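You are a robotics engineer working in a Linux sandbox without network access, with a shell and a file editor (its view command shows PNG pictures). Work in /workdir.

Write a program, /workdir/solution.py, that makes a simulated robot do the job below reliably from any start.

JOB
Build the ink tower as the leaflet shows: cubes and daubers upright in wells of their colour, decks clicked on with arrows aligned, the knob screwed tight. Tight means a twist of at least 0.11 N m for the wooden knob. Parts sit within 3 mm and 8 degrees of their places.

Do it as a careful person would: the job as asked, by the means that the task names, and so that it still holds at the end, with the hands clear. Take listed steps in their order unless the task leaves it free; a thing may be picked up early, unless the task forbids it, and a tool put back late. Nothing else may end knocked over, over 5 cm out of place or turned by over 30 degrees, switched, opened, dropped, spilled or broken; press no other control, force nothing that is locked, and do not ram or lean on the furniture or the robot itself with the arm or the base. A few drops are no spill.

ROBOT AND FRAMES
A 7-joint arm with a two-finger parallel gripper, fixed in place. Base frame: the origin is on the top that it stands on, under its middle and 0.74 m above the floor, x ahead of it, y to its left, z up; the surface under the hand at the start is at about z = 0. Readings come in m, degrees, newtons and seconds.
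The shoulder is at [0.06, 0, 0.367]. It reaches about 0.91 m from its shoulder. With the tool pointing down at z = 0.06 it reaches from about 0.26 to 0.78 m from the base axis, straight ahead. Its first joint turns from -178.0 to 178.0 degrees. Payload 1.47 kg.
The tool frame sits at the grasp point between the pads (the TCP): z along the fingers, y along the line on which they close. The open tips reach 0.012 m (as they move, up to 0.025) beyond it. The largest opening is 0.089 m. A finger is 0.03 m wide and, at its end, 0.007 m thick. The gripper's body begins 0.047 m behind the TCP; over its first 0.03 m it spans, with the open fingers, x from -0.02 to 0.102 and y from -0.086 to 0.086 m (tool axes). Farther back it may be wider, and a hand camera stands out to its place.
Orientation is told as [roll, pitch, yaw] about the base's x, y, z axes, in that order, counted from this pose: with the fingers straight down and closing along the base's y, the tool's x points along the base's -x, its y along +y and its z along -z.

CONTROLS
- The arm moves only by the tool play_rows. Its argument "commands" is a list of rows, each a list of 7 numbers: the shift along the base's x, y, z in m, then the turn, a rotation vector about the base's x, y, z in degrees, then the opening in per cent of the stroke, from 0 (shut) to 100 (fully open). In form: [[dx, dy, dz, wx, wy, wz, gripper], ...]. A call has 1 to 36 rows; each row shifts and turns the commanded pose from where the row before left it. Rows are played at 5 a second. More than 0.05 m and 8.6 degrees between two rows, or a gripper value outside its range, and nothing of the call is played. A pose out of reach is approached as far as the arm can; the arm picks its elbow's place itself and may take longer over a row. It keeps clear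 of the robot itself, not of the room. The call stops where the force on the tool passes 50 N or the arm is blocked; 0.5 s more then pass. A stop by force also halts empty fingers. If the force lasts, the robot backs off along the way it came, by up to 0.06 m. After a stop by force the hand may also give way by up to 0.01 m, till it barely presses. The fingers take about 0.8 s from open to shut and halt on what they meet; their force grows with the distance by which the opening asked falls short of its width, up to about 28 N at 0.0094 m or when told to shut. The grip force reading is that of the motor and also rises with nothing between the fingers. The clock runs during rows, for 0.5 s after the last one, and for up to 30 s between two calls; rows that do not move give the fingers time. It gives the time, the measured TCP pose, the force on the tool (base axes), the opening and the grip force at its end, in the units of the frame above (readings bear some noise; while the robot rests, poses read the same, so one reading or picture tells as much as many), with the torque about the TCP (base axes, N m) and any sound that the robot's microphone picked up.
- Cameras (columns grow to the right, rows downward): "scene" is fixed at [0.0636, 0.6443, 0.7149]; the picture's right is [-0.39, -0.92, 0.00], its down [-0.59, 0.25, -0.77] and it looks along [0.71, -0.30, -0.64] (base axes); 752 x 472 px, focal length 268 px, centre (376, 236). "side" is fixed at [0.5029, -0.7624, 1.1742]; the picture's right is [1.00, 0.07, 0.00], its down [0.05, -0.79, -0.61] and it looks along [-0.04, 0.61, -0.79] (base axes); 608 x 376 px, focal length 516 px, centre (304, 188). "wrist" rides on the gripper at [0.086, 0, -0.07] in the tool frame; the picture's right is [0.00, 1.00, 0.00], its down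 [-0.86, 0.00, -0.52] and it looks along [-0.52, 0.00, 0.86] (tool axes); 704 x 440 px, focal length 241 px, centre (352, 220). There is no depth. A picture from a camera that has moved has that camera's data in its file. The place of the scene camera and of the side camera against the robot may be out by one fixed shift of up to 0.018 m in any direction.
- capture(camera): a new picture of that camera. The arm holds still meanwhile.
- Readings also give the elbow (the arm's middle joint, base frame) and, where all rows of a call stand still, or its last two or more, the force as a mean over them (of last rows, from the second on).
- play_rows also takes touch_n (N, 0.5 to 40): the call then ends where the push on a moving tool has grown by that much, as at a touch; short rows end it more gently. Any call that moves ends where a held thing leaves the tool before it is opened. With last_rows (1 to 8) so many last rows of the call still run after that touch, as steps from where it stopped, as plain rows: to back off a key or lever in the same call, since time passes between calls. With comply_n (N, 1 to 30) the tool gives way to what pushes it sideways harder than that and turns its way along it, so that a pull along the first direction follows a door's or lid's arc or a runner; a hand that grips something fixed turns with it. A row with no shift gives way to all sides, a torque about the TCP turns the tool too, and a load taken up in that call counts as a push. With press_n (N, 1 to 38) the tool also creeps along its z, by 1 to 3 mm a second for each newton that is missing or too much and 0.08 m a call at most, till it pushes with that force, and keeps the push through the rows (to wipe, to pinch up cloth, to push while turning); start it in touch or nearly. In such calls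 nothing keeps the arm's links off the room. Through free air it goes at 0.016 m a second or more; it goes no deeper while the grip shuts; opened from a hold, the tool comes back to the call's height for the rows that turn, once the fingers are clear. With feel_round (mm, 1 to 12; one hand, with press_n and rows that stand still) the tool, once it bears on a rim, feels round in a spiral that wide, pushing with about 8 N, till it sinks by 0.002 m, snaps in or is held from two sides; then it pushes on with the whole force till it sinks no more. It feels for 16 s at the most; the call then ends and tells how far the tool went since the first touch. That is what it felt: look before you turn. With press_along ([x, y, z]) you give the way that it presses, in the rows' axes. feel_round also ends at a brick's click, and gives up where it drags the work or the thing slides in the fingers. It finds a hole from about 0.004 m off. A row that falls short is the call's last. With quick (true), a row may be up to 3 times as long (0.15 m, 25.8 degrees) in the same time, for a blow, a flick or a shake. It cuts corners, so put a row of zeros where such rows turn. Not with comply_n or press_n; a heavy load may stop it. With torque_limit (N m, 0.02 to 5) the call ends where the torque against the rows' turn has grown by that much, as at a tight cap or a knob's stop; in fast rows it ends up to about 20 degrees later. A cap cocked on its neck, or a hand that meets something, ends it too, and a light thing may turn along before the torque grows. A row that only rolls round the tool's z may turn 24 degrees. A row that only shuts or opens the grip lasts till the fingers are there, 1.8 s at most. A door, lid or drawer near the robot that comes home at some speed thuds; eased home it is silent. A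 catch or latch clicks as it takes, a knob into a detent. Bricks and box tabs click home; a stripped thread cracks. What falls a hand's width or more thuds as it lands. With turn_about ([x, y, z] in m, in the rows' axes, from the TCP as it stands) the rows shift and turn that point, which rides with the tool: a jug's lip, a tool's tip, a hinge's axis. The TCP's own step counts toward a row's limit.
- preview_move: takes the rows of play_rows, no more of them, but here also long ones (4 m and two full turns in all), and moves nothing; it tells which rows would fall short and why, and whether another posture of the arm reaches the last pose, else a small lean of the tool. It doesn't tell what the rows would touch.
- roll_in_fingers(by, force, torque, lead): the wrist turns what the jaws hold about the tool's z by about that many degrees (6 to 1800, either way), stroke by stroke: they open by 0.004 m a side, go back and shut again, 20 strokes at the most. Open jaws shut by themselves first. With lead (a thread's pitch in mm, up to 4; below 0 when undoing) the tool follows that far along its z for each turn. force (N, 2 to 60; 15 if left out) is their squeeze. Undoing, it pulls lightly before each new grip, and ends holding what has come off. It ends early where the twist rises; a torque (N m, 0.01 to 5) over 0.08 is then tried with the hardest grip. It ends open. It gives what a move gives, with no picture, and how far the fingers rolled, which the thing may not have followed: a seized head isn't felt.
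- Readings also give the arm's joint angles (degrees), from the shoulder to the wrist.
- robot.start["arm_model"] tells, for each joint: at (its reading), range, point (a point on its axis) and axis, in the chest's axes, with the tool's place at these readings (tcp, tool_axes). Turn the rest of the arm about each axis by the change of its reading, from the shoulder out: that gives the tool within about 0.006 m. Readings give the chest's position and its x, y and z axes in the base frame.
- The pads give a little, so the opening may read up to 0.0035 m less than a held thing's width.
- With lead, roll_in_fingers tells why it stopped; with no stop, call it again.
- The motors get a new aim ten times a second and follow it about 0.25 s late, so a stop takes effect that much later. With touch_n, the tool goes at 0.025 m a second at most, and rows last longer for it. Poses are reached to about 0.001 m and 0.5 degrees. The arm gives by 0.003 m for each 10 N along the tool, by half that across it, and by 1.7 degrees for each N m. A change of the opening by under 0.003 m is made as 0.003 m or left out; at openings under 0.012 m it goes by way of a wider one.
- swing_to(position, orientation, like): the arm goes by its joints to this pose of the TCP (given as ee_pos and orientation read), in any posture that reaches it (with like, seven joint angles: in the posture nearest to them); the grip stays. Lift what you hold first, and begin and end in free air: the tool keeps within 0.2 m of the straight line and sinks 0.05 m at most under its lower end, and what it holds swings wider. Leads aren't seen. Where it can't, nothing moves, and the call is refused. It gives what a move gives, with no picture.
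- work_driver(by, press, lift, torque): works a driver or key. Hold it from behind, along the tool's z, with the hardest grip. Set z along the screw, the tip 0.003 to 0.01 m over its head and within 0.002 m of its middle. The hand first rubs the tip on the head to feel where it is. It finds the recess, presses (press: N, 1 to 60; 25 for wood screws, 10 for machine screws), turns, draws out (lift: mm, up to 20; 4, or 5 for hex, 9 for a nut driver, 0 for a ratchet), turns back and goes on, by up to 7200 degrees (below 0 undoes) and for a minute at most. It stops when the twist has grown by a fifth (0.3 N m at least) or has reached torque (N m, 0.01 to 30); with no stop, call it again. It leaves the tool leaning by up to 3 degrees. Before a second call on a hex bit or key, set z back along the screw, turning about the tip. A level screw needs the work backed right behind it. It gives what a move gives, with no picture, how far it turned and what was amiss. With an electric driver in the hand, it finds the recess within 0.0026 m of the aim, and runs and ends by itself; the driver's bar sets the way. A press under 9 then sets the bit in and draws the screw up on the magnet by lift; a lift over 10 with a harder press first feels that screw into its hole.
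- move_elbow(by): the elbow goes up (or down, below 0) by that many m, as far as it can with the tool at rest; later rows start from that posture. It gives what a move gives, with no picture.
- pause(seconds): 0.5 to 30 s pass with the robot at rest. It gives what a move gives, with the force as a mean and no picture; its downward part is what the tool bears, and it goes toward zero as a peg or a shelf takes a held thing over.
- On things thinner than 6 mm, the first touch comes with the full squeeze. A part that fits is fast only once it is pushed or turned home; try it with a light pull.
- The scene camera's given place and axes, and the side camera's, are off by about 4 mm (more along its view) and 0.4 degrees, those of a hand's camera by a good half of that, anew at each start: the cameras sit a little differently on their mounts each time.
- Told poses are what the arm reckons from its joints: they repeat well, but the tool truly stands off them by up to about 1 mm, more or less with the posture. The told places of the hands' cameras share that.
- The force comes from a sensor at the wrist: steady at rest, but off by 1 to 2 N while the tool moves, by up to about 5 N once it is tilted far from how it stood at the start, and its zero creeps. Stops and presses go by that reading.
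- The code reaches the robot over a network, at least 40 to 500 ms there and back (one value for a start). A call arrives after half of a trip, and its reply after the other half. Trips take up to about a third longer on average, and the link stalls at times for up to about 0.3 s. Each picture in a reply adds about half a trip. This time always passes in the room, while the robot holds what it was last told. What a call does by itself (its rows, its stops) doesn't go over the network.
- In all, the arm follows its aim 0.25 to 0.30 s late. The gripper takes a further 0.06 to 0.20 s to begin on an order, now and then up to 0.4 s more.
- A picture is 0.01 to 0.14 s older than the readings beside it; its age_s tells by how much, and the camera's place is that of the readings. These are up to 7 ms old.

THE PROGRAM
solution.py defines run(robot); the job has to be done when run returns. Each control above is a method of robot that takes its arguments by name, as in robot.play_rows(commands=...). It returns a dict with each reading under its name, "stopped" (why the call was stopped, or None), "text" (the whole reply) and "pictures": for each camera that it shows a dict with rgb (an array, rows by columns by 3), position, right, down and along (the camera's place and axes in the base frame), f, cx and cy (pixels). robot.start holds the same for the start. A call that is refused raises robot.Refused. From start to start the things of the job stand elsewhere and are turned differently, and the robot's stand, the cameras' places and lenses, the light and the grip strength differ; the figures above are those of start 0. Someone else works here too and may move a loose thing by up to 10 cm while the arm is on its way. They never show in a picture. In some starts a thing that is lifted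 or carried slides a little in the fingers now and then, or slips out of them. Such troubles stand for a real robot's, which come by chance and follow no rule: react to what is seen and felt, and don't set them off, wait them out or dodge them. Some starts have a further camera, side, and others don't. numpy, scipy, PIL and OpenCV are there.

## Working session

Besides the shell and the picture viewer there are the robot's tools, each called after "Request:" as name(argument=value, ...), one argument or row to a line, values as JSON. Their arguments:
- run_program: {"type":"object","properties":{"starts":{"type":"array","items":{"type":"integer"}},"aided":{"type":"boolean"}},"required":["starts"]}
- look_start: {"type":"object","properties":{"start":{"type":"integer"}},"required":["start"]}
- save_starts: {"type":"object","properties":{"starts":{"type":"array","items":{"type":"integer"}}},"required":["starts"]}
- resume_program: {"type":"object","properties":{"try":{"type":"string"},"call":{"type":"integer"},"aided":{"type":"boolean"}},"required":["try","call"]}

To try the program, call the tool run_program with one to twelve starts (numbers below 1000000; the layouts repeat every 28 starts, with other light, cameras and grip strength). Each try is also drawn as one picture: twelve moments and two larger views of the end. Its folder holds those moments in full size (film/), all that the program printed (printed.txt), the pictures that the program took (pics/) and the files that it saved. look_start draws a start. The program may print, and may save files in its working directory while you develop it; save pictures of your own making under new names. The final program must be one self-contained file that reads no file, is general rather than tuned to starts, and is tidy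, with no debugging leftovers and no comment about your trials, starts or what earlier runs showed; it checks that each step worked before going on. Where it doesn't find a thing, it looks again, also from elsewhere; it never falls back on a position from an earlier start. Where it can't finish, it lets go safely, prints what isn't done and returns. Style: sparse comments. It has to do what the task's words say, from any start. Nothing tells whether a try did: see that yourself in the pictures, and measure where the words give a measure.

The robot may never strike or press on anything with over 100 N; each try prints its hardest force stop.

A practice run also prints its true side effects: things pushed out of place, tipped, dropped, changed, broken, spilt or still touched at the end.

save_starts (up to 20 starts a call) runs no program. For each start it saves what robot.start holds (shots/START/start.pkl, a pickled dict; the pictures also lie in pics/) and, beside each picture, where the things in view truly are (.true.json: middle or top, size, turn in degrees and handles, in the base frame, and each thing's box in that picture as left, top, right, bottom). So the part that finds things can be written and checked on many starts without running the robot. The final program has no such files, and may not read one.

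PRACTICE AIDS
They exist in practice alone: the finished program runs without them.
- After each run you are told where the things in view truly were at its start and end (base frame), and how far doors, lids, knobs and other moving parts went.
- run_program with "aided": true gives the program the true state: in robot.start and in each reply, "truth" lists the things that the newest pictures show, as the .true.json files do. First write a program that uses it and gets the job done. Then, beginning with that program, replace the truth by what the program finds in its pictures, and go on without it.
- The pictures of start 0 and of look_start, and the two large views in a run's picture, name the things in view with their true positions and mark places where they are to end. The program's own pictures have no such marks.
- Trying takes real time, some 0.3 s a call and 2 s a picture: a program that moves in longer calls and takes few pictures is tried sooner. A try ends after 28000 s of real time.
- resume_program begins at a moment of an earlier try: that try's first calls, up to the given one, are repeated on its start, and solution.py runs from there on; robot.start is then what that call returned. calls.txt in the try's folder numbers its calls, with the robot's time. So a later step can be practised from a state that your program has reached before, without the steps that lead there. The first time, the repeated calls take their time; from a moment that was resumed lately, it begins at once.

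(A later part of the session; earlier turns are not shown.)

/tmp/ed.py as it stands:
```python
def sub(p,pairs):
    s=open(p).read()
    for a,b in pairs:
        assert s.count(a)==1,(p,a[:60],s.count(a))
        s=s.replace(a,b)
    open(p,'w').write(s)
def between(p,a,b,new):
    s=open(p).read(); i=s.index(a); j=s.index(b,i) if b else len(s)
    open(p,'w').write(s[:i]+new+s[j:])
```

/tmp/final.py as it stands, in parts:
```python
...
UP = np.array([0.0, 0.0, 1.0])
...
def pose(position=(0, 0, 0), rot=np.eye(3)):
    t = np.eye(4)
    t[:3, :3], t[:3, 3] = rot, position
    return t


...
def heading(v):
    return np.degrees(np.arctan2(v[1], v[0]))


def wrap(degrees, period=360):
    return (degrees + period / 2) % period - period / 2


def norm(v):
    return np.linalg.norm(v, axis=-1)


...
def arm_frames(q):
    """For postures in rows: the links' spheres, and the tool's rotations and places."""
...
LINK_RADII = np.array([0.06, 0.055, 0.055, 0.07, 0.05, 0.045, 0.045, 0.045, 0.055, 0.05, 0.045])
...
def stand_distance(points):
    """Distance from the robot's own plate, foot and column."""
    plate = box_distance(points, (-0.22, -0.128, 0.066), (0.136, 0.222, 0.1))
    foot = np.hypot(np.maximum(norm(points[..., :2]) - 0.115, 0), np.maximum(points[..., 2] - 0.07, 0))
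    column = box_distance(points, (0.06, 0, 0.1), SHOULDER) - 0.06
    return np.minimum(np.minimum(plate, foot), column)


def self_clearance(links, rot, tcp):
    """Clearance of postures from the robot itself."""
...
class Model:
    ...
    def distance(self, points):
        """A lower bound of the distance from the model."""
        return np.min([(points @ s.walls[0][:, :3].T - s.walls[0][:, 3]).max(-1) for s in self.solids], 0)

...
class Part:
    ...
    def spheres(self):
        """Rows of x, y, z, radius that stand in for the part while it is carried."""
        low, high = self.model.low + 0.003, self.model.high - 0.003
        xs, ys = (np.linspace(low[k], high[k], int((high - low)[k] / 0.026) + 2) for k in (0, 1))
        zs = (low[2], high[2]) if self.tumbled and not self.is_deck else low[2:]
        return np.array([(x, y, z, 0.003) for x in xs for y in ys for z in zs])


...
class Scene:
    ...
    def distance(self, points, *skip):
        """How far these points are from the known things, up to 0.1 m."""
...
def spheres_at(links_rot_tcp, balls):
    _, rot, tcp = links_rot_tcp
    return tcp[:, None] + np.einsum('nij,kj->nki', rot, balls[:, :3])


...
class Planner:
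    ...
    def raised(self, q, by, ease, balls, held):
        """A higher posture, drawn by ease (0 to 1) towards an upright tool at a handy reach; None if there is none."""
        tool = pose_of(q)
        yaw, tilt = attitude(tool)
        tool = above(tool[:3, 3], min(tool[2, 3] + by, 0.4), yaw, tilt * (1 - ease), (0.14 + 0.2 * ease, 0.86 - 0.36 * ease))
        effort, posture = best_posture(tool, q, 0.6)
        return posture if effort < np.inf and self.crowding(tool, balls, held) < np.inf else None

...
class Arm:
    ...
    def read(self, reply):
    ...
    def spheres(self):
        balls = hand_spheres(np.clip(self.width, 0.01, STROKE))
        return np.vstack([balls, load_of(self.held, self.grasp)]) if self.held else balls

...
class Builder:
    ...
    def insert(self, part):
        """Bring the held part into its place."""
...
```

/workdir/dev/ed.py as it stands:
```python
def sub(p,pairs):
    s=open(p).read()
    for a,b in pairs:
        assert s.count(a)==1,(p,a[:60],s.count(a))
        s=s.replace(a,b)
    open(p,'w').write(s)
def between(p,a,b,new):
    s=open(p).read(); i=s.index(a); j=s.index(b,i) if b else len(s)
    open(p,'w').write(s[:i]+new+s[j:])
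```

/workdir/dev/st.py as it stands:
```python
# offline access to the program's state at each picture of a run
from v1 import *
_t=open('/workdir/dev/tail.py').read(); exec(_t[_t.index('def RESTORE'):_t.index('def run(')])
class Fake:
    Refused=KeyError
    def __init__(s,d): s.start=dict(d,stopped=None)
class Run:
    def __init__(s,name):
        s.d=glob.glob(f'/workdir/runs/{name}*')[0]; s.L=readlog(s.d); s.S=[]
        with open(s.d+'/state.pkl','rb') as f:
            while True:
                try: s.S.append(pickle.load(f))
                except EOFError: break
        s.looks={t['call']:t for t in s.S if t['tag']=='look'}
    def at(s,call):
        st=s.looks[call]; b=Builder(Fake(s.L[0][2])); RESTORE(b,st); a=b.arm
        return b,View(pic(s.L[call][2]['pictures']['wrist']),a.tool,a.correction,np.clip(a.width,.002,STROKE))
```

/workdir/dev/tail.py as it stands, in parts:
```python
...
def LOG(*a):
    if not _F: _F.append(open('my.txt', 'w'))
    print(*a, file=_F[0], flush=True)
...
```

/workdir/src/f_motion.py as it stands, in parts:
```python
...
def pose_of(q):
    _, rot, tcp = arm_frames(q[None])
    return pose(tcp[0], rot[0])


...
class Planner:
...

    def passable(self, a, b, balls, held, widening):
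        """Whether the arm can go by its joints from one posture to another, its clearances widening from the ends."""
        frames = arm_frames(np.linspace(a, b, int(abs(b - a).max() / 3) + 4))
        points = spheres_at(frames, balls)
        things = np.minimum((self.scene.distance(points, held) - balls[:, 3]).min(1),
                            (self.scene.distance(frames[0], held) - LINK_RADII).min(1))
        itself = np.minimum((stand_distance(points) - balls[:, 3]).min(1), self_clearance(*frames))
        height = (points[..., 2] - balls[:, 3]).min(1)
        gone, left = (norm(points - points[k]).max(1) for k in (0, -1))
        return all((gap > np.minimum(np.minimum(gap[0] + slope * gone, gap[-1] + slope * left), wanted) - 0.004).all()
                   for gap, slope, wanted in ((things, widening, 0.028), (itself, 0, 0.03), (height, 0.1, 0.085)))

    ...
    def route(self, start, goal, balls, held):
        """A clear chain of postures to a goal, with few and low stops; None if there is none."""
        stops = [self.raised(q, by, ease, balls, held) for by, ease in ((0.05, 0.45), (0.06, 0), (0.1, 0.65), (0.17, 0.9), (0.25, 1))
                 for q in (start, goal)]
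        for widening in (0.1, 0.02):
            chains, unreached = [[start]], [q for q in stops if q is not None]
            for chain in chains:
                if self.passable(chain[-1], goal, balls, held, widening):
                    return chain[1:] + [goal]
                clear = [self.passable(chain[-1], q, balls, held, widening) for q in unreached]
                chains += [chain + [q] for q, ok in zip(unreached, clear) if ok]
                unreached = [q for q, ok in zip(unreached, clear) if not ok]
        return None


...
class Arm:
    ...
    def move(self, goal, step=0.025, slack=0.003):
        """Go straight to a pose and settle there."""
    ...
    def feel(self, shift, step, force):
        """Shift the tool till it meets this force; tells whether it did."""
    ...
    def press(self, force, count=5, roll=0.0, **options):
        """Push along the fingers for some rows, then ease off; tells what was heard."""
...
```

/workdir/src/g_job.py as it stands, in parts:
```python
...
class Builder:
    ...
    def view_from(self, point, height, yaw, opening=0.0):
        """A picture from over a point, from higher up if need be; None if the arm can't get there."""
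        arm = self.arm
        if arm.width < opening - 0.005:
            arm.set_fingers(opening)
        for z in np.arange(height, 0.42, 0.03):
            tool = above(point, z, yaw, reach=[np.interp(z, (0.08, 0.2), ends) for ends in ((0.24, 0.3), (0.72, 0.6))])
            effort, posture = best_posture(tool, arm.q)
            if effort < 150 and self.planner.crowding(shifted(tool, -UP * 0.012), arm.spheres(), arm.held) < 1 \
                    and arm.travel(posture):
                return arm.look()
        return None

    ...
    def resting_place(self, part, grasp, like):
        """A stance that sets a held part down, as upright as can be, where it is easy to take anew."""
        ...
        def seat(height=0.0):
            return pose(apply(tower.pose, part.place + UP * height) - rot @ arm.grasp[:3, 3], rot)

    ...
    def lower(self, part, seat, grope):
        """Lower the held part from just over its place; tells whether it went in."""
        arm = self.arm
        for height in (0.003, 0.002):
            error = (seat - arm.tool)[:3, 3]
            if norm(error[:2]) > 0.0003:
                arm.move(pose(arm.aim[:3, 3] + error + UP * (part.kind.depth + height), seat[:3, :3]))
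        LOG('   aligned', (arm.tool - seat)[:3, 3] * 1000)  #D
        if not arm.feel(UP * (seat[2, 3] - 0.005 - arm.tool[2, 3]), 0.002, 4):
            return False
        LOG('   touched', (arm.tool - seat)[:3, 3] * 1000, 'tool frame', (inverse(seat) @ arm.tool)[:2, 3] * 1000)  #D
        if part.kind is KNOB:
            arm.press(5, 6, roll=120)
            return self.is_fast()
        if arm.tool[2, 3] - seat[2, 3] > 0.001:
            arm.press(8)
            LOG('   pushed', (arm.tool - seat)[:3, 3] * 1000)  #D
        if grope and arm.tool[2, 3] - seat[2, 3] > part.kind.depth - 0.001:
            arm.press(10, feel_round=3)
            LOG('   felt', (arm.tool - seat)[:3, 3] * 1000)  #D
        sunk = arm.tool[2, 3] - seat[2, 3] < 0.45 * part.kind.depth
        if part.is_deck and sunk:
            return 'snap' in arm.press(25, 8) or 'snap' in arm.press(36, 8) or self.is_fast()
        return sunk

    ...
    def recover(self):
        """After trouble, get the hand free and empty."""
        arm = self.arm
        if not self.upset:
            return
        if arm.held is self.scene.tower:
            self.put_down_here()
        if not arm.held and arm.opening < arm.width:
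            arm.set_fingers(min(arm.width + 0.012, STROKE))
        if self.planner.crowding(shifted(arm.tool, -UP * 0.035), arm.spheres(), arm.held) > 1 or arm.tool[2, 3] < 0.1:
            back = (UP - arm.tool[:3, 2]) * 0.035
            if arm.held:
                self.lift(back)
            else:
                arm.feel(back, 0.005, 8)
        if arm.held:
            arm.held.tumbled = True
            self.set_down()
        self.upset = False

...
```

```bash
cd /workdir/dev; export OMP_NUM_THREADS=1 OPENBLAS_NUM_THREADS=1; cat v1.py | head -30; cat > /tmp/r1.py <<'EOF'
import sys; sys.path.insert(0,'/workdir/dev')
from st import *
R=Run('022_start101'); print(sorted(R.looks))
c=max(k for k in R.looks if k<=86)
b,v=R.at(c); a=b.arm; sc=b.scene; pl=b.planner
part=[p for p in sc.loose if p.name=='red cube'][0]
a.held=part
a.read(dict(R.L[86][2])); print(a.q, a.tool[:3,3], a.grasp[:3,3])
seats=pl.seats(part,a.q,a.grasp)
for s in seats: print(s.cost,s.posture,s.hover[:3,3])
balls=a.spheres()
def gaps(x,y):
    frames = arm_frames(np.linspace(x, y, int(abs(y - x).max() / 3) + 4))
    points = spheres_at(frames, balls)
    things = np.minimum((sc.distance(points, part) - balls[:, 3]).min(1),(sc.distance(frames[0], part) - LINK_RADII).min(1))
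    itself = np.minimum((stand_distance(points) - balls[:, 3]).min(1), self_clearance(*frames))
    height = (points[..., 2] - balls[:, 3]).min(1)
    print(' things',(things*1000).round()); print(' itself',(itself*1000).round()); print(' height',(height*1000).round())
gaps(a.q,seats[0].posture)
for by,ease in ((0.05, 0.45), (0.06, 0), (0.1, 0.65), (0.17, 0.9), (0.25, 1)):
    q=pl.raised(a.q,by,ease,balls,part); print(by,ease,q)
    if q is not None: gaps(a.q,q)
EOF
python /tmp/r1.py
```

```text
from dl import *; core(globals())
base=deck_model(['pink','orange','red','purple'],15,51,59)
def toolof(o): return pose(o['ee_pos'],Rotation.from_euler('xyz',o['orientation'],degrees=True).as_matrix()@DOWN)
M={'tower base':base,'cube deck':deck_model(['yellow','green','teal','blue'],5,41,49),'dauber deck':deck_model(['pink','red','green','blue'],5,56,66,True),'wooden knob':knob_model()}
for i in INKS: M[i+' cube']=cube_model(i)
for i in ('pink','red','green','blue'): M[i+' dauber']=dauber_model(i)
def tp(t): return pose((*t['centre'][:2],0),turn(2,t['yaw']))
if __name__=='__main__':
  ims=[]
  for s in (0,10):
    L=readlog(f'../runs/005_start{s}'); T=truth(s); V=[]; t0=time.time()
    for n,kw,o in L:
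        if 'ee_pos' in o: last=o
        if n=='capture': V.append(View(pic(o['pictures']['wrist']),tool=toolof(last)))
    print(time.time()-t0); t0=time.time()
    for sub in (V[5:],V[6:],V[4:],V[5:8]):
        C,t=calibrate(sub,base,tp(T['tower base']))
        print(s,C[:3,3]*1000,Rotation.from_matrix(C[:3,:3]).as_rotvec(degrees=True),t[:3,3]*1000,heading(t[:3,0]),T['tower base']['centre'],time.time()-t0)
    C,t=calibrate(V[5:],base,tp(T['tower base']))
    for v in V: v.camera=v.told@C
    for n,m in M.items():
        out=[]
        for v in V[4:]:
            g=tp(T[n])
            if v.sees(m,g)<.9 or norm(v.camera[:3,3]-g[:3,3])>.3: continue
            t,sh=v.fit(m,g,(9,9,9,0,0,20)); out.append('%s %.1f (%.2f)'%((t[:3,3]-g[:3,3])*1000,wrap(heading(t[:3,0])-T[n]['yaw']),sh))
            if len(out)==1 and s==10 or n=='tower base' and len(out)==2: ims.append(draw(v,m,t,half=m.radius*1500,S=400))
        if out: print(n,' | '.join(out))
  sheet(ims,4)
[3, 5, 7, 9, 11, 13, 15, 17, 20, 27, 30, 33, 36, 38, 41, 46, 50, 53, 57, 60, 65, 69, 72, 76, 79, 84, 92]
[  24.3   26.8  -78.4  152.1 -127.3  -33.7  119.4] [ 0.24 -0.15  0.12] [-0.   -0.    0.03]
104.08555396897513 [-59.77   3.67  -0.08 149.65   0.01  26.68 125.38] [ 0.25 -0.32  0.14]
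140.72955396884998 [-59.77   3.67  -0.08 149.65   0.01  26.68 -54.62] [ 0.25 -0.32  0.14]
150.77122063555632 [ -59.77    3.67   -0.08  149.65    0.01   26.68 -144.62] [ 0.25 -0.32  0.14]
159.5712206356033 [-59.77   3.67  -0.08 149.65   0.01  26.68  35.38] [ 0.25 -0.32  0.14]
 things [30. 30. 30. 30. 30. 30. 30. 30. 30. 30. 30. 30. 30. 30. 30. 30. 30. 30. 30. 30. 30. 30. 30. 30. 30. 30. 30. 30. 30. 30. 30. 30. 30. 30. 30. 30. 30. 30. 30. 30. 30. 30.
 30. 30. 30. 30.]
 itself [ 87.  92.  93.  94.  95.  96.  98.  99. 100. 101. 102. 103. 104. 105. 105. 106. 107. 108. 109. 110. 110. 111. 112. 113. 113. 114. 115. 115. 116. 116. 117. 117. 118.
 118. 119. 119. 119. 120. 120. 120. 121. 121. 121. 121. 121. 122.]
 height [ 85.  81.  78.  75.  72.  70.  68.  67.  66.  65.  64.  64.  64.  64.  64.  65.  65.  66.  67.  68.  69.  70.  71.  72.  74.  75.  76.  77.  79.  80.  81.  82.  84.
  85.  86.  87.  89.  90.  92.  93.  95.  97.  98. 100. 102. 105.]
0.05 0.45 [ -3.65 -38.34 -46.29 172.   -40.07  44.15  27.7 ]
 things [30. 30. 30. 30. 30. 30. 30. 30. 30. 30. 30. 30. 30. 30. 30. 30. 30. 30. 30. 30. 30. 30. 30. 30. 30. 30. 30. 30. 30. 30. 30. 30. 30. 30.]
 itself [ 87.  93.  95.  97.  99. 100. 102. 104. 106. 107. 109. 110. 111. 112. 111. 109. 107. 104. 102. 100.  97.  95.  93.  90.  88.  86.  84.  81.  79.  77.  74.  69.  64.
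  60.]
 height [ 85.  82.  80.  79.  79.  79.  80.  82.  84.  86.  88.  90.  93.  95.  98. 100. 102. 105. 107. 109. 111. 113. 115. 116. 118. 120. 121. 123. 125. 126. 128. 130. 133.
 135.]
0.06 0 [ -8.47 -38.84 -39.53 172.   -34.24  45.18  24.02]
 things [30. 30. 30. 30. 30. 30. 30. 30. 30. 30. 30. 30. 30. 30. 30. 30. 30. 30. 30. 30. 30. 30. 30. 30. 30. 30. 30. 30. 30. 30. 30. 30. 30. 30. 30.]
 itself [ 87.  93.  95.  97.  99. 100. 102. 104. 105. 107. 108. 110. 111. 112. 112. 110. 108. 105. 103. 101.  99.  97.  94.  92.  90.  88.  85.  83.  81.  75.  69.  64.  58.
  53.  48.]
 height [ 85.  82.  80.  79.  78.  79.  79.  81.  83.  85.  87.  90.  93.  95.  98. 101. 103. 106. 109. 111. 114. 116. 118. 121. 123. 125. 127. 129. 131. 133. 135. 138. 140.
 142. 145.]
0.1 0.65 [ -9.52 -36.09 -32.64 163.94 -24.42  50.23  18.93]
 things [30. 30. 30. 30. 30. 30. 30. 30. 30. 30. 30. 30. 30. 30. 30. 30. 30. 30. 30. 30. 30. 30. 30. 30. 30. 30. 30. 30. 30. 30. 30. 30. 30. 30. 30. 30. 30. 30.]
 itself [ 87.  93.  95.  97.  98. 100. 102. 103. 105. 107. 108. 109. 111. 112. 113. 114. 115. 116. 117. 118. 119. 118. 116. 115. 114. 113. 108. 103.  97.  92.  87.  82.  76.
  71.  66.  61.  56.  50.]
 height [ 85.  82.  80.  79.  79.  80.  81.  83.  85.  87.  90.  93.  97. 100. 104. 108. 112. 115. 119. 123. 126. 130. 133. 137. 140. 143. 146. 150. 153. 156. 159. 163. 166.
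 169. 173. 177. 181. 185.]
0.17 0.9 [-17.25 -29.08 -20.72 149.09 -11.59  58.91  10.12]
 things [30. 30. 30. 30. 30. 30. 30. 30. 30. 30. 30. 30. 30. 30. 30. 30. 30. 30. 30. 30. 30. 30. 30. 30. 30. 30. 30. 30. 30. 30. 30. 30. 30. 30. 30. 30. 30. 30. 30. 30. 30. 30.]
 itself [ 87.  93.  95.  97.  98. 100. 102. 103. 105. 106. 108. 109. 111. 112. 113. 114. 115. 116. 117. 118. 118. 119. 120. 120. 121. 121. 121. 122. 122. 117. 112. 107. 102.
  97.  92.  87.  82.  76.  71.  66.  61.  55.]
 height [ 85.  82.  80.  80.  80.  80.  82.  84.  87.  90.  94.  98. 102. 107. 112. 117. 122. 128. 133. 139. 144. 149. 155. 160. 165. 170. 175. 180. 185. 189. 194. 199. 204.
 209. 214. 219. 225. 230. 236. 242. 248. 255.]
0.25 1 [-16.72 -28.52 -18.9  135.42  -9.36  72.01   9.07]
 things [30. 30. 30. 30. 30. 30. 30. 30. 30. 30. 30. 30. 30. 30. 30. 30. 30. 30. 30. 30. 30. 30. 30. 30. 30. 30. 30. 30. 30. 30. 30. 30. 30. 30. 30. 30. 30. 30. 30. 30. 30. 30.
 30.]
 itself [ 87.  93.  95.  97.  99. 101. 103. 105. 106. 108. 109. 111. 112. 114. 115. 116. 117. 118. 119. 119. 120. 120. 121. 121. 122. 122. 122. 122. 122. 122. 117. 112. 107.
 103.  98.  93.  88.  83.  78.  73.  68.  63.  58.]
 height [ 85.  83.  81.  81.  82.  84.  86.  90.  94.  99. 105. 111. 118. 125. 132. 140. 148. 155. 163. 171. 178. 186. 193. 200. 207. 214. 221. 228. 234. 240. 247. 253. 260.
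 266. 273. 280. 287. 294. 301. 309. 318. 326. 335.]
```

```bash
cd /workdir; grep -hE "^==|aligned|touched|pushed|felt|verify|fast" runs/022_start100/my.txt | cut -c1-90 | head -70; echo; grep -A75 "== dauber deck" runs/022_start106/my.txt | grep -E "aligned|touched|pushed|felt|verify|fast|press|gripped|tower|in hand" | cut -c1-190
```

```text
== pink cube call 17 time 45.5
   aligned [ 0.33 -0.07  8.72]
   touched [-0.27  0.03  3.02] tool frame [-0.26 -0.06]
   pushed [-0.37 -0.47 -0.38]
   verify [0.49 0.28 0.  ] yaw -1.5 score 0.91 share 0.56
== orange cube call 40 time 86.5
   aligned [-0.   -0.29 14.  ]
   touched [-0.27 -0.35  3.93] tool frame [-0.31  0.32]
   pushed [-0.57 -0.15  0.03]
   verify [-0.01  0.48  0.  ] yaw -1.0 score 0.85 share 0.66
== red cube call 61 time 120.3
   aligned [ 0.35 -0.28  8.06]
   touched [ 0.45 -0.48 -0.54] tool frame [-0.39 -0.53]
   verify [ 0.58 -0.42 -0.  ] yaw -0.9 score 0.94 share 0.39
== purple cube call 82 time 155.0
   aligned [-0.17  0.12 14.99]
   touched [-0.3  -0.4   4.49] tool frame [-0.34  0.37]
   pushed [-1.1  -0.3   3.29]
   aligned [ 0.03  0.28 14.69]
   touched [-0.5  -0.65  3.68] tool frame [-0.57  0.59]
   pushed [-1.4   0.25 -0.72]
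   verify [-0.64  0.17  0.  ] yaw 1.0 score 0.93 share 0.39
== cube deck call 138 time 252.8
   aligned [-0.24  0.44 10.58]
   touched [-0.34 -0.66  0.78] tool frame [-0.62 -0.42]
   verify [0.16 0.25 0.  ] yaw -0.1 score 0.92 share 0.70
== yellow cube call 161 time 302.4
   aligned [-0.38 -0.3   7.95]
   touched [-0.28 -0.6   4.05] tool frame [-0.35  0.57]
   pushed [-0.38  0.1   4.05]
   aligned [0.02 0.24 9.11]
   touched [ 0.22 -0.46  4.81] tool frame [0.17 0.48]
   pushed [-0.28  0.14  4.01]
   aligned [ 0.53 -0.98  7.72]
   touched [-0.07 -0.68  3.62] tool frame [-0.15  0.67]
   pushed [-0.27  0.22  1.22]
   verify [ 0.26  0.43 -0.  ] yaw -1.2 score 0.86 share 0.47
== green cube call 207 time 382.3
   aligned [-0.23 -1.08  8.72]
   touched [-0.23 -0.68  4.42] tool frame [-0.31  0.65]
   pushed [-0.33 -0.58  4.22]
   aligned [ 0.11  0.09 14.73]
   touched [-0.53 -0.13  4.09] tool frame [-0.54  0.07]
   pushed [-0.33 -0.13  0.49]
   verify [-0.18  0.09  0.  ] yaw -0.8 score 0.95 share 0.55
== teal cube call 240 time 440.2
   aligned [-0.54  0.13  7.31]
   touched [-0.54  0.13 -0.19] tool frame [0.52 0.19]
   verify [-0.33 -0.49 -0.  ] yaw 0.0 score 0.97 share 0.59
== blue cube call 262 time 478.9
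   aligned [-0.15  0.04  9.53]
   touched [ 0.45 -0.36 -0.07] tool frame [-0.41 -0.41]
   verify [ 0.38  0.12 -0.  ] yaw 0.6 score 0.97 share 0.49
== dauber deck call 282 time 512.2
   aligned [-0.29 -0.17  9.93]
   touched [ 0.51 -0.07  1.13] tool frame [-0.49 -0.13]
   pushed [ 0.31 -0.47 -0.27]
   verify [ 0.15 -0.37 -0.  ] yaw -0.1 score 0.96 share 0.87
== pink dauber call 307 time 560.8
   aligned [-0.25  0.09 17.48]
   touched [-0.45  0.38  8.  ] tool frame [-0.57  0.14]
   pushed [-0.25  0.38 -0.2 ]
   verify [0.84 0.39 0.  ] yaw -0.0 score 0.96 share 1.00
== red dauber call 350 time 606.5
   aligned [ 0.28 -0.28 11.25]
   touched [-0.02 -0.38  6.65] tool frame [-0.24  0.3 ]
   pushed [ 0.18 -0.28 -0.85]
   verify [-0.57  1.31 -0.  ] yaw -0.0 score 0.91 share 1.00
== green dauber call 389 time 681.5
   aligned [-0.06  0.25 12.76]

   gripped [-0.08 -0.24 -0.  ] share 0.69
   in hand [ 0.07 -0.11 -0.09] share 0.61 0.018
   tower [0.18 0.22 0.32] z 0.44 yaw 0.17 share 0.51
   in hand [ 0.05 -0.04 -0.15] share 0.59 0.018
   aligned [ 0.12 -0.12 16.55]
   touched [-0.36 -0.32  5.06] tool frame [-0.47  0.07]
      play [385.4 122.4 150.5] [-0.26 -0.22 -0.1 ] 0.018 [-3.6, -0.7, 5.1] {'press_n': 8}  
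      play [385.2 122.3 150.5] [-0.46 -0.32 -0.1 ] 0.018 [-1.1, 0.1, -0.2] {'press_n': 1.5}  
   pushed [-0.46 -0.32  4.96]
   in hand [ 0.07 -0.07 -0.02] share 0.58 0.018
   tower [0.24 0.63 0.49] z 0.93 yaw 0.33 share 0.54
   in hand [ 0.06 -0.02 -0.18] share 0.60 0.018
   aligned [ 0.6  -0.45 10.07]
   touched [-0.1  -0.85  5.17] tool frame [-0.55  0.65]
      play [386.  122.6 150.7] [-0.12 -0.8  -0.5 ] 0.018 [-4.7, -2.9, 5.8] {'press_n': 8}  
      play [385.8 123.1 151.4] [-0.32 -0.3   0.2 ] 0.018 [-2.5, -1.7, 1.1] {'press_n': 1.5}  
   pushed [-0.1  -0.15  5.37]
   in hand [ 0.01 -0.05 -0.  ] share 0.58 0.018
   tower [-0.17 -0.22  0.24] z 1.17 yaw -0.49 share 0.43
   tower match 0.941994845867157 [0. 0. 0.]
   in hand [ 0.06  0.02 -0.14] share 0.61 0.018
   aligned [-0.1   0.45 10.27]
   touched [0.   0.55 5.97] tool frame [ 0.31 -0.46]
      play [385.4 122.8 146.5] [-0.42 -0.91 -5.5 ] 0.018 [-3.7, -1.5, 0.9] {'press_n': 8}  
      play [385.2 122.9 146.5] [-0.62 -0.81 -5.5 ] 0.018 [-2.3, -2.4, 0.6] {'press_n': 1.5}  
   pushed [-0.7  -0.35  0.47]
      play [385.4 122.6 145.1] [-0.42 -1.11 -1.4 ] 0.018 [-12.1, -6.2, 23.9] {'press_n': 25}  snap
      play [385.1 122.5 145.1] [-0.72 -1.21 -1.4 ] 0.018 [-1.6, -2.7, -2.1] {'press_n': 1.5}  
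   verify [ 0.01 -0.34 -0.  ] yaw -0.2 score 0.93 share 0.81
   gripped [-0.69 -0.15  0.  ] share 0.14
```

```bash
cd /workdir/dev; export OMP_NUM_THREADS=1 OPENBLAS_NUM_THREADS=1; cat > /tmp/r2.py <<'EOF'
import sys; sys.path.insert(0,'/workdir/dev')
from st import *
for name in ('022_start100','022_start105','022_start106'):
    R=Run(name); print(name)
    for c,st in sorted(R.looks.items()):
        if st['held'] and 'cube' in st['held'] and 'deck' not in st['held']:
            tw=st['poses']['tower base'][0]
            if norm((st['tool']-tw)[:2,3])<0.06 and st['tool'][2,3]<0.11:
                err=Rotation.from_matrix(st['tool'][:3,:3]@st['aim'][:3,:3].T).as_rotvec(degrees=True)
                print(' ',c,st['held'],'rot err',err.round(2),'tower yaw %.2f'%heading(tw[:,0]),'grasp yaw %.2f'%wrap(heading(st['grasp'][:,0]),90), 'part-tower %.2f'%wrap(heading((st['tool']@st['grasp'])[:,0])-heading(tw[:,0]),90))
EOF
python /tmp/r2.py
```

```text
022_start100
  32 pink cube rot err [-0.29  0.11 -0.27] tower yaw -83.26 grasp yaw -0.00 part-tower -0.26
  55 orange cube rot err [ 0.08  0.2  -0.14] tower yaw -83.13 grasp yaw -0.01 part-tower -0.12
  76 red cube rot err [ 0.01  0.04 -0.16] tower yaw -83.11 grasp yaw 0.02 part-tower -0.19
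  122 purple cube rot err [ 0.01 -0.06  0.2 ] tower yaw -83.32 grasp yaw 0.00 part-tower 0.20
  132 purple cube rot err [-0.   -0.05  0.17] tower yaw -83.30 grasp yaw 0.00 part-tower 0.16
  176 yellow cube rot err [-0.09  0.04  0.12] tower yaw -83.37 grasp yaw 0.02 part-tower 0.10
  188 yellow cube rot err [-0.08  0.06  0.22] tower yaw -83.45 grasp yaw 0.02 part-tower 0.20
  199 yellow cube rot err [-0.09  0.05  0.2 ] tower yaw -83.45 grasp yaw 0.02 part-tower 0.18
  222 green cube rot err [ 0.11  0.05 -0.15] tower yaw -83.36 grasp yaw -0.00 part-tower -0.15
  234 green cube rot err [ 0.09  0.03 -0.17] tower yaw -83.34 grasp yaw -0.00 part-tower -0.17
  256 teal cube rot err [-0.07 -0.05  0.28] tower yaw -83.43 grasp yaw 0.00 part-tower 0.28
  277 blue cube rot err [ 0.3  -0.03 -0.  ] tower yaw -83.44 grasp yaw -0.01 part-tower 0.00
022_start105
  54 pink cube rot err [-0.36  0.15 -0.04] tower yaw -89.55 grasp yaw 0.01 part-tower -0.06
  75 orange cube rot err [-0.22  0.15  0.2 ] tower yaw -89.54 grasp yaw 0.03 part-tower 0.18
  94 red cube rot err [ 0.04 -0.15  0.22] tower yaw -89.51 grasp yaw 0.07 part-tower 0.15
  114 purple cube rot err [-0.15 -0.09  0.1 ] tower yaw -89.54 grasp yaw 0.02 part-tower 0.08
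  172 yellow cube rot err [-0.26  0.07 -0.16] tower yaw -89.59 grasp yaw 0.01 part-tower -0.17
  195 green cube rot err [-0.05  0.03  0.2 ] tower yaw -89.55 grasp yaw 0.04 part-tower 0.17
  216 teal cube rot err [-0.1  -0.05  0.27] tower yaw -89.53 grasp yaw -0.00 part-tower 0.27
  237 blue cube rot err [-0.09  0.09 -0.07] tower yaw -89.60 grasp yaw 0.02 part-tower -0.09
022_start106
  32 pink cube rot err [-0.06 -0.05  0.09] tower yaw -56.94 grasp yaw 0.04 part-tower 0.05
  51 orange cube rot err [ 0.06 -0.13  0.15] tower yaw -56.79 grasp yaw 0.01 part-tower 0.14
  88 red cube rot err [ 0.04  0.06 -0.07] tower yaw -56.75 grasp yaw 0.02 part-tower -0.09
  108 purple cube rot err [0.25 0.01 0.14] tower yaw -56.77 grasp yaw -0.04 part-tower 0.18
  154 yellow cube rot err [ 0.1  -0.01  0.21] tower yaw -56.84 grasp yaw -0.00 part-tower 0.21
  177 green cube rot err [-0.08  0.03  0.07] tower yaw -56.74 grasp yaw 0.01 part-tower 0.05
  210 teal cube rot err [0.02 0.1  0.15] tower yaw -56.71 grasp yaw -0.01 part-tower 0.15
  245 blue cube rot err [-0.02  0.03  0.09] tower yaw -56.84 grasp yaw -0.05 part-tower 0.14
```

```bash
cd /workdir; cat > /tmp/e2.py <<'EOF'
import sys
sys.path.insert(0,'/workdir/dev')
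from ed import *
sub('/workdir/src/f_motion.py', [
("def passable(self, a, b, balls, held, widening):", "def passable(self, a, b, balls, held, widening, floor):"),
("(height, 0.1, 0.085)))", "(height, 0.1, floor)))"),
("        for widening in (0.1, 0.02):\n", "        for margins in ((0.1, 0.085), (0.02, 0.085), (0.02, 0.06)):\n"),
("self.passable(chain[-1], goal, balls, held, widening)", "self.passable(chain[-1], goal, balls, held, *margins)"),
("self.passable(chain[-1], q, balls, held, widening)", "self.passable(chain[-1], q, balls, held, *margins)"),
])
sub('/workdir/src/g_job.py', [
("""                arm.feel(back, 0.005, 8)
""", """                arm.feel(back, 0.005, 8)
        higher = self.planner.raised(arm.q, 0.05, 0.45, arm.spheres(), arm.held)
        if higher is not None and not self.planner.route(arm.q, higher, arm.spheres(), arm.held):
            arm.feel((pose_of(higher) - arm.aim)[:3, 3], 0.005, 8)
"""),
("""        arm = self.arm
        for height in (0.003, 0.002):
            error = (seat - arm.tool)[:3, 3]
            if norm(error[:2]) > 0.0003:
                arm.move(pose(arm.aim[:3, 3] + error + UP * (part.kind.depth + height), seat[:3, :3]))
""", """        arm, depth = self.arm, part.kind.depth

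        def to_go():
            return arm.tool[2, 3] - seat[2, 3]

        for height in (0.003, 0.002):
            error = (seat - arm.tool)[:3, 3]
            if norm(error[:2]) > 0.0003:
                arm.move(pose(arm.aim[:3, 3] + error + UP * (depth + height), seat[:3, :3]))
"""),
("arm.feel(UP * (seat[2, 3] - 0.005 - arm.tool[2, 3]), 0.002, 4)", "arm.feel(-UP * (to_go() + 0.005), 0.002, 4)"),
("        if arm.tool[2, 3] - seat[2, 3] > 0.001:\n", "        if to_go() > 0.001:\n"),
("""        if grope and arm.tool[2, 3] - seat[2, 3] > part.kind.depth - 0.001:
""", """        if 0.002 < to_go() < depth - 0.001:
            arm.press(14)
            LOG('   pushed2', (arm.tool - seat)[:3, 3] * 1000)  #D
        if grope and to_go() > depth - 0.001:
"""),
("sunk = arm.tool[2, 3] - seat[2, 3] < 0.45 * part.kind.depth", "sunk = to_go() < 0.45 * depth"),
])
EOF
python3 /tmp/e2.py; dev/build.sh dev; cd dev; export OMP_NUM_THREADS=1 OPENBLAS_NUM_THREADS=1; sed -i '/^def gaps/,$d' /tmp/r1.py; cat >> /tmp/r1.py <<'EOF'
print(pl.route(a.q,seats[0].posture,balls,part))
print(b.resting_place(part,a.grasp,a.q) is not None)
EOF
python /tmp/r1.py | tail -4
```

```text
2150 solution.py
150.77122063555632 [ -59.77    3.67   -0.08  149.65    0.01   26.68 -144.62] [ 0.25 -0.32  0.14]
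159.5712206356033 [-59.77   3.67  -0.08 149.65   0.01  26.68  35.38] [ 0.25 -0.32  0.14]
[array([-59.77,   3.67,  -0.08, 149.65,   0.01,  26.68, 125.38])]
True
```

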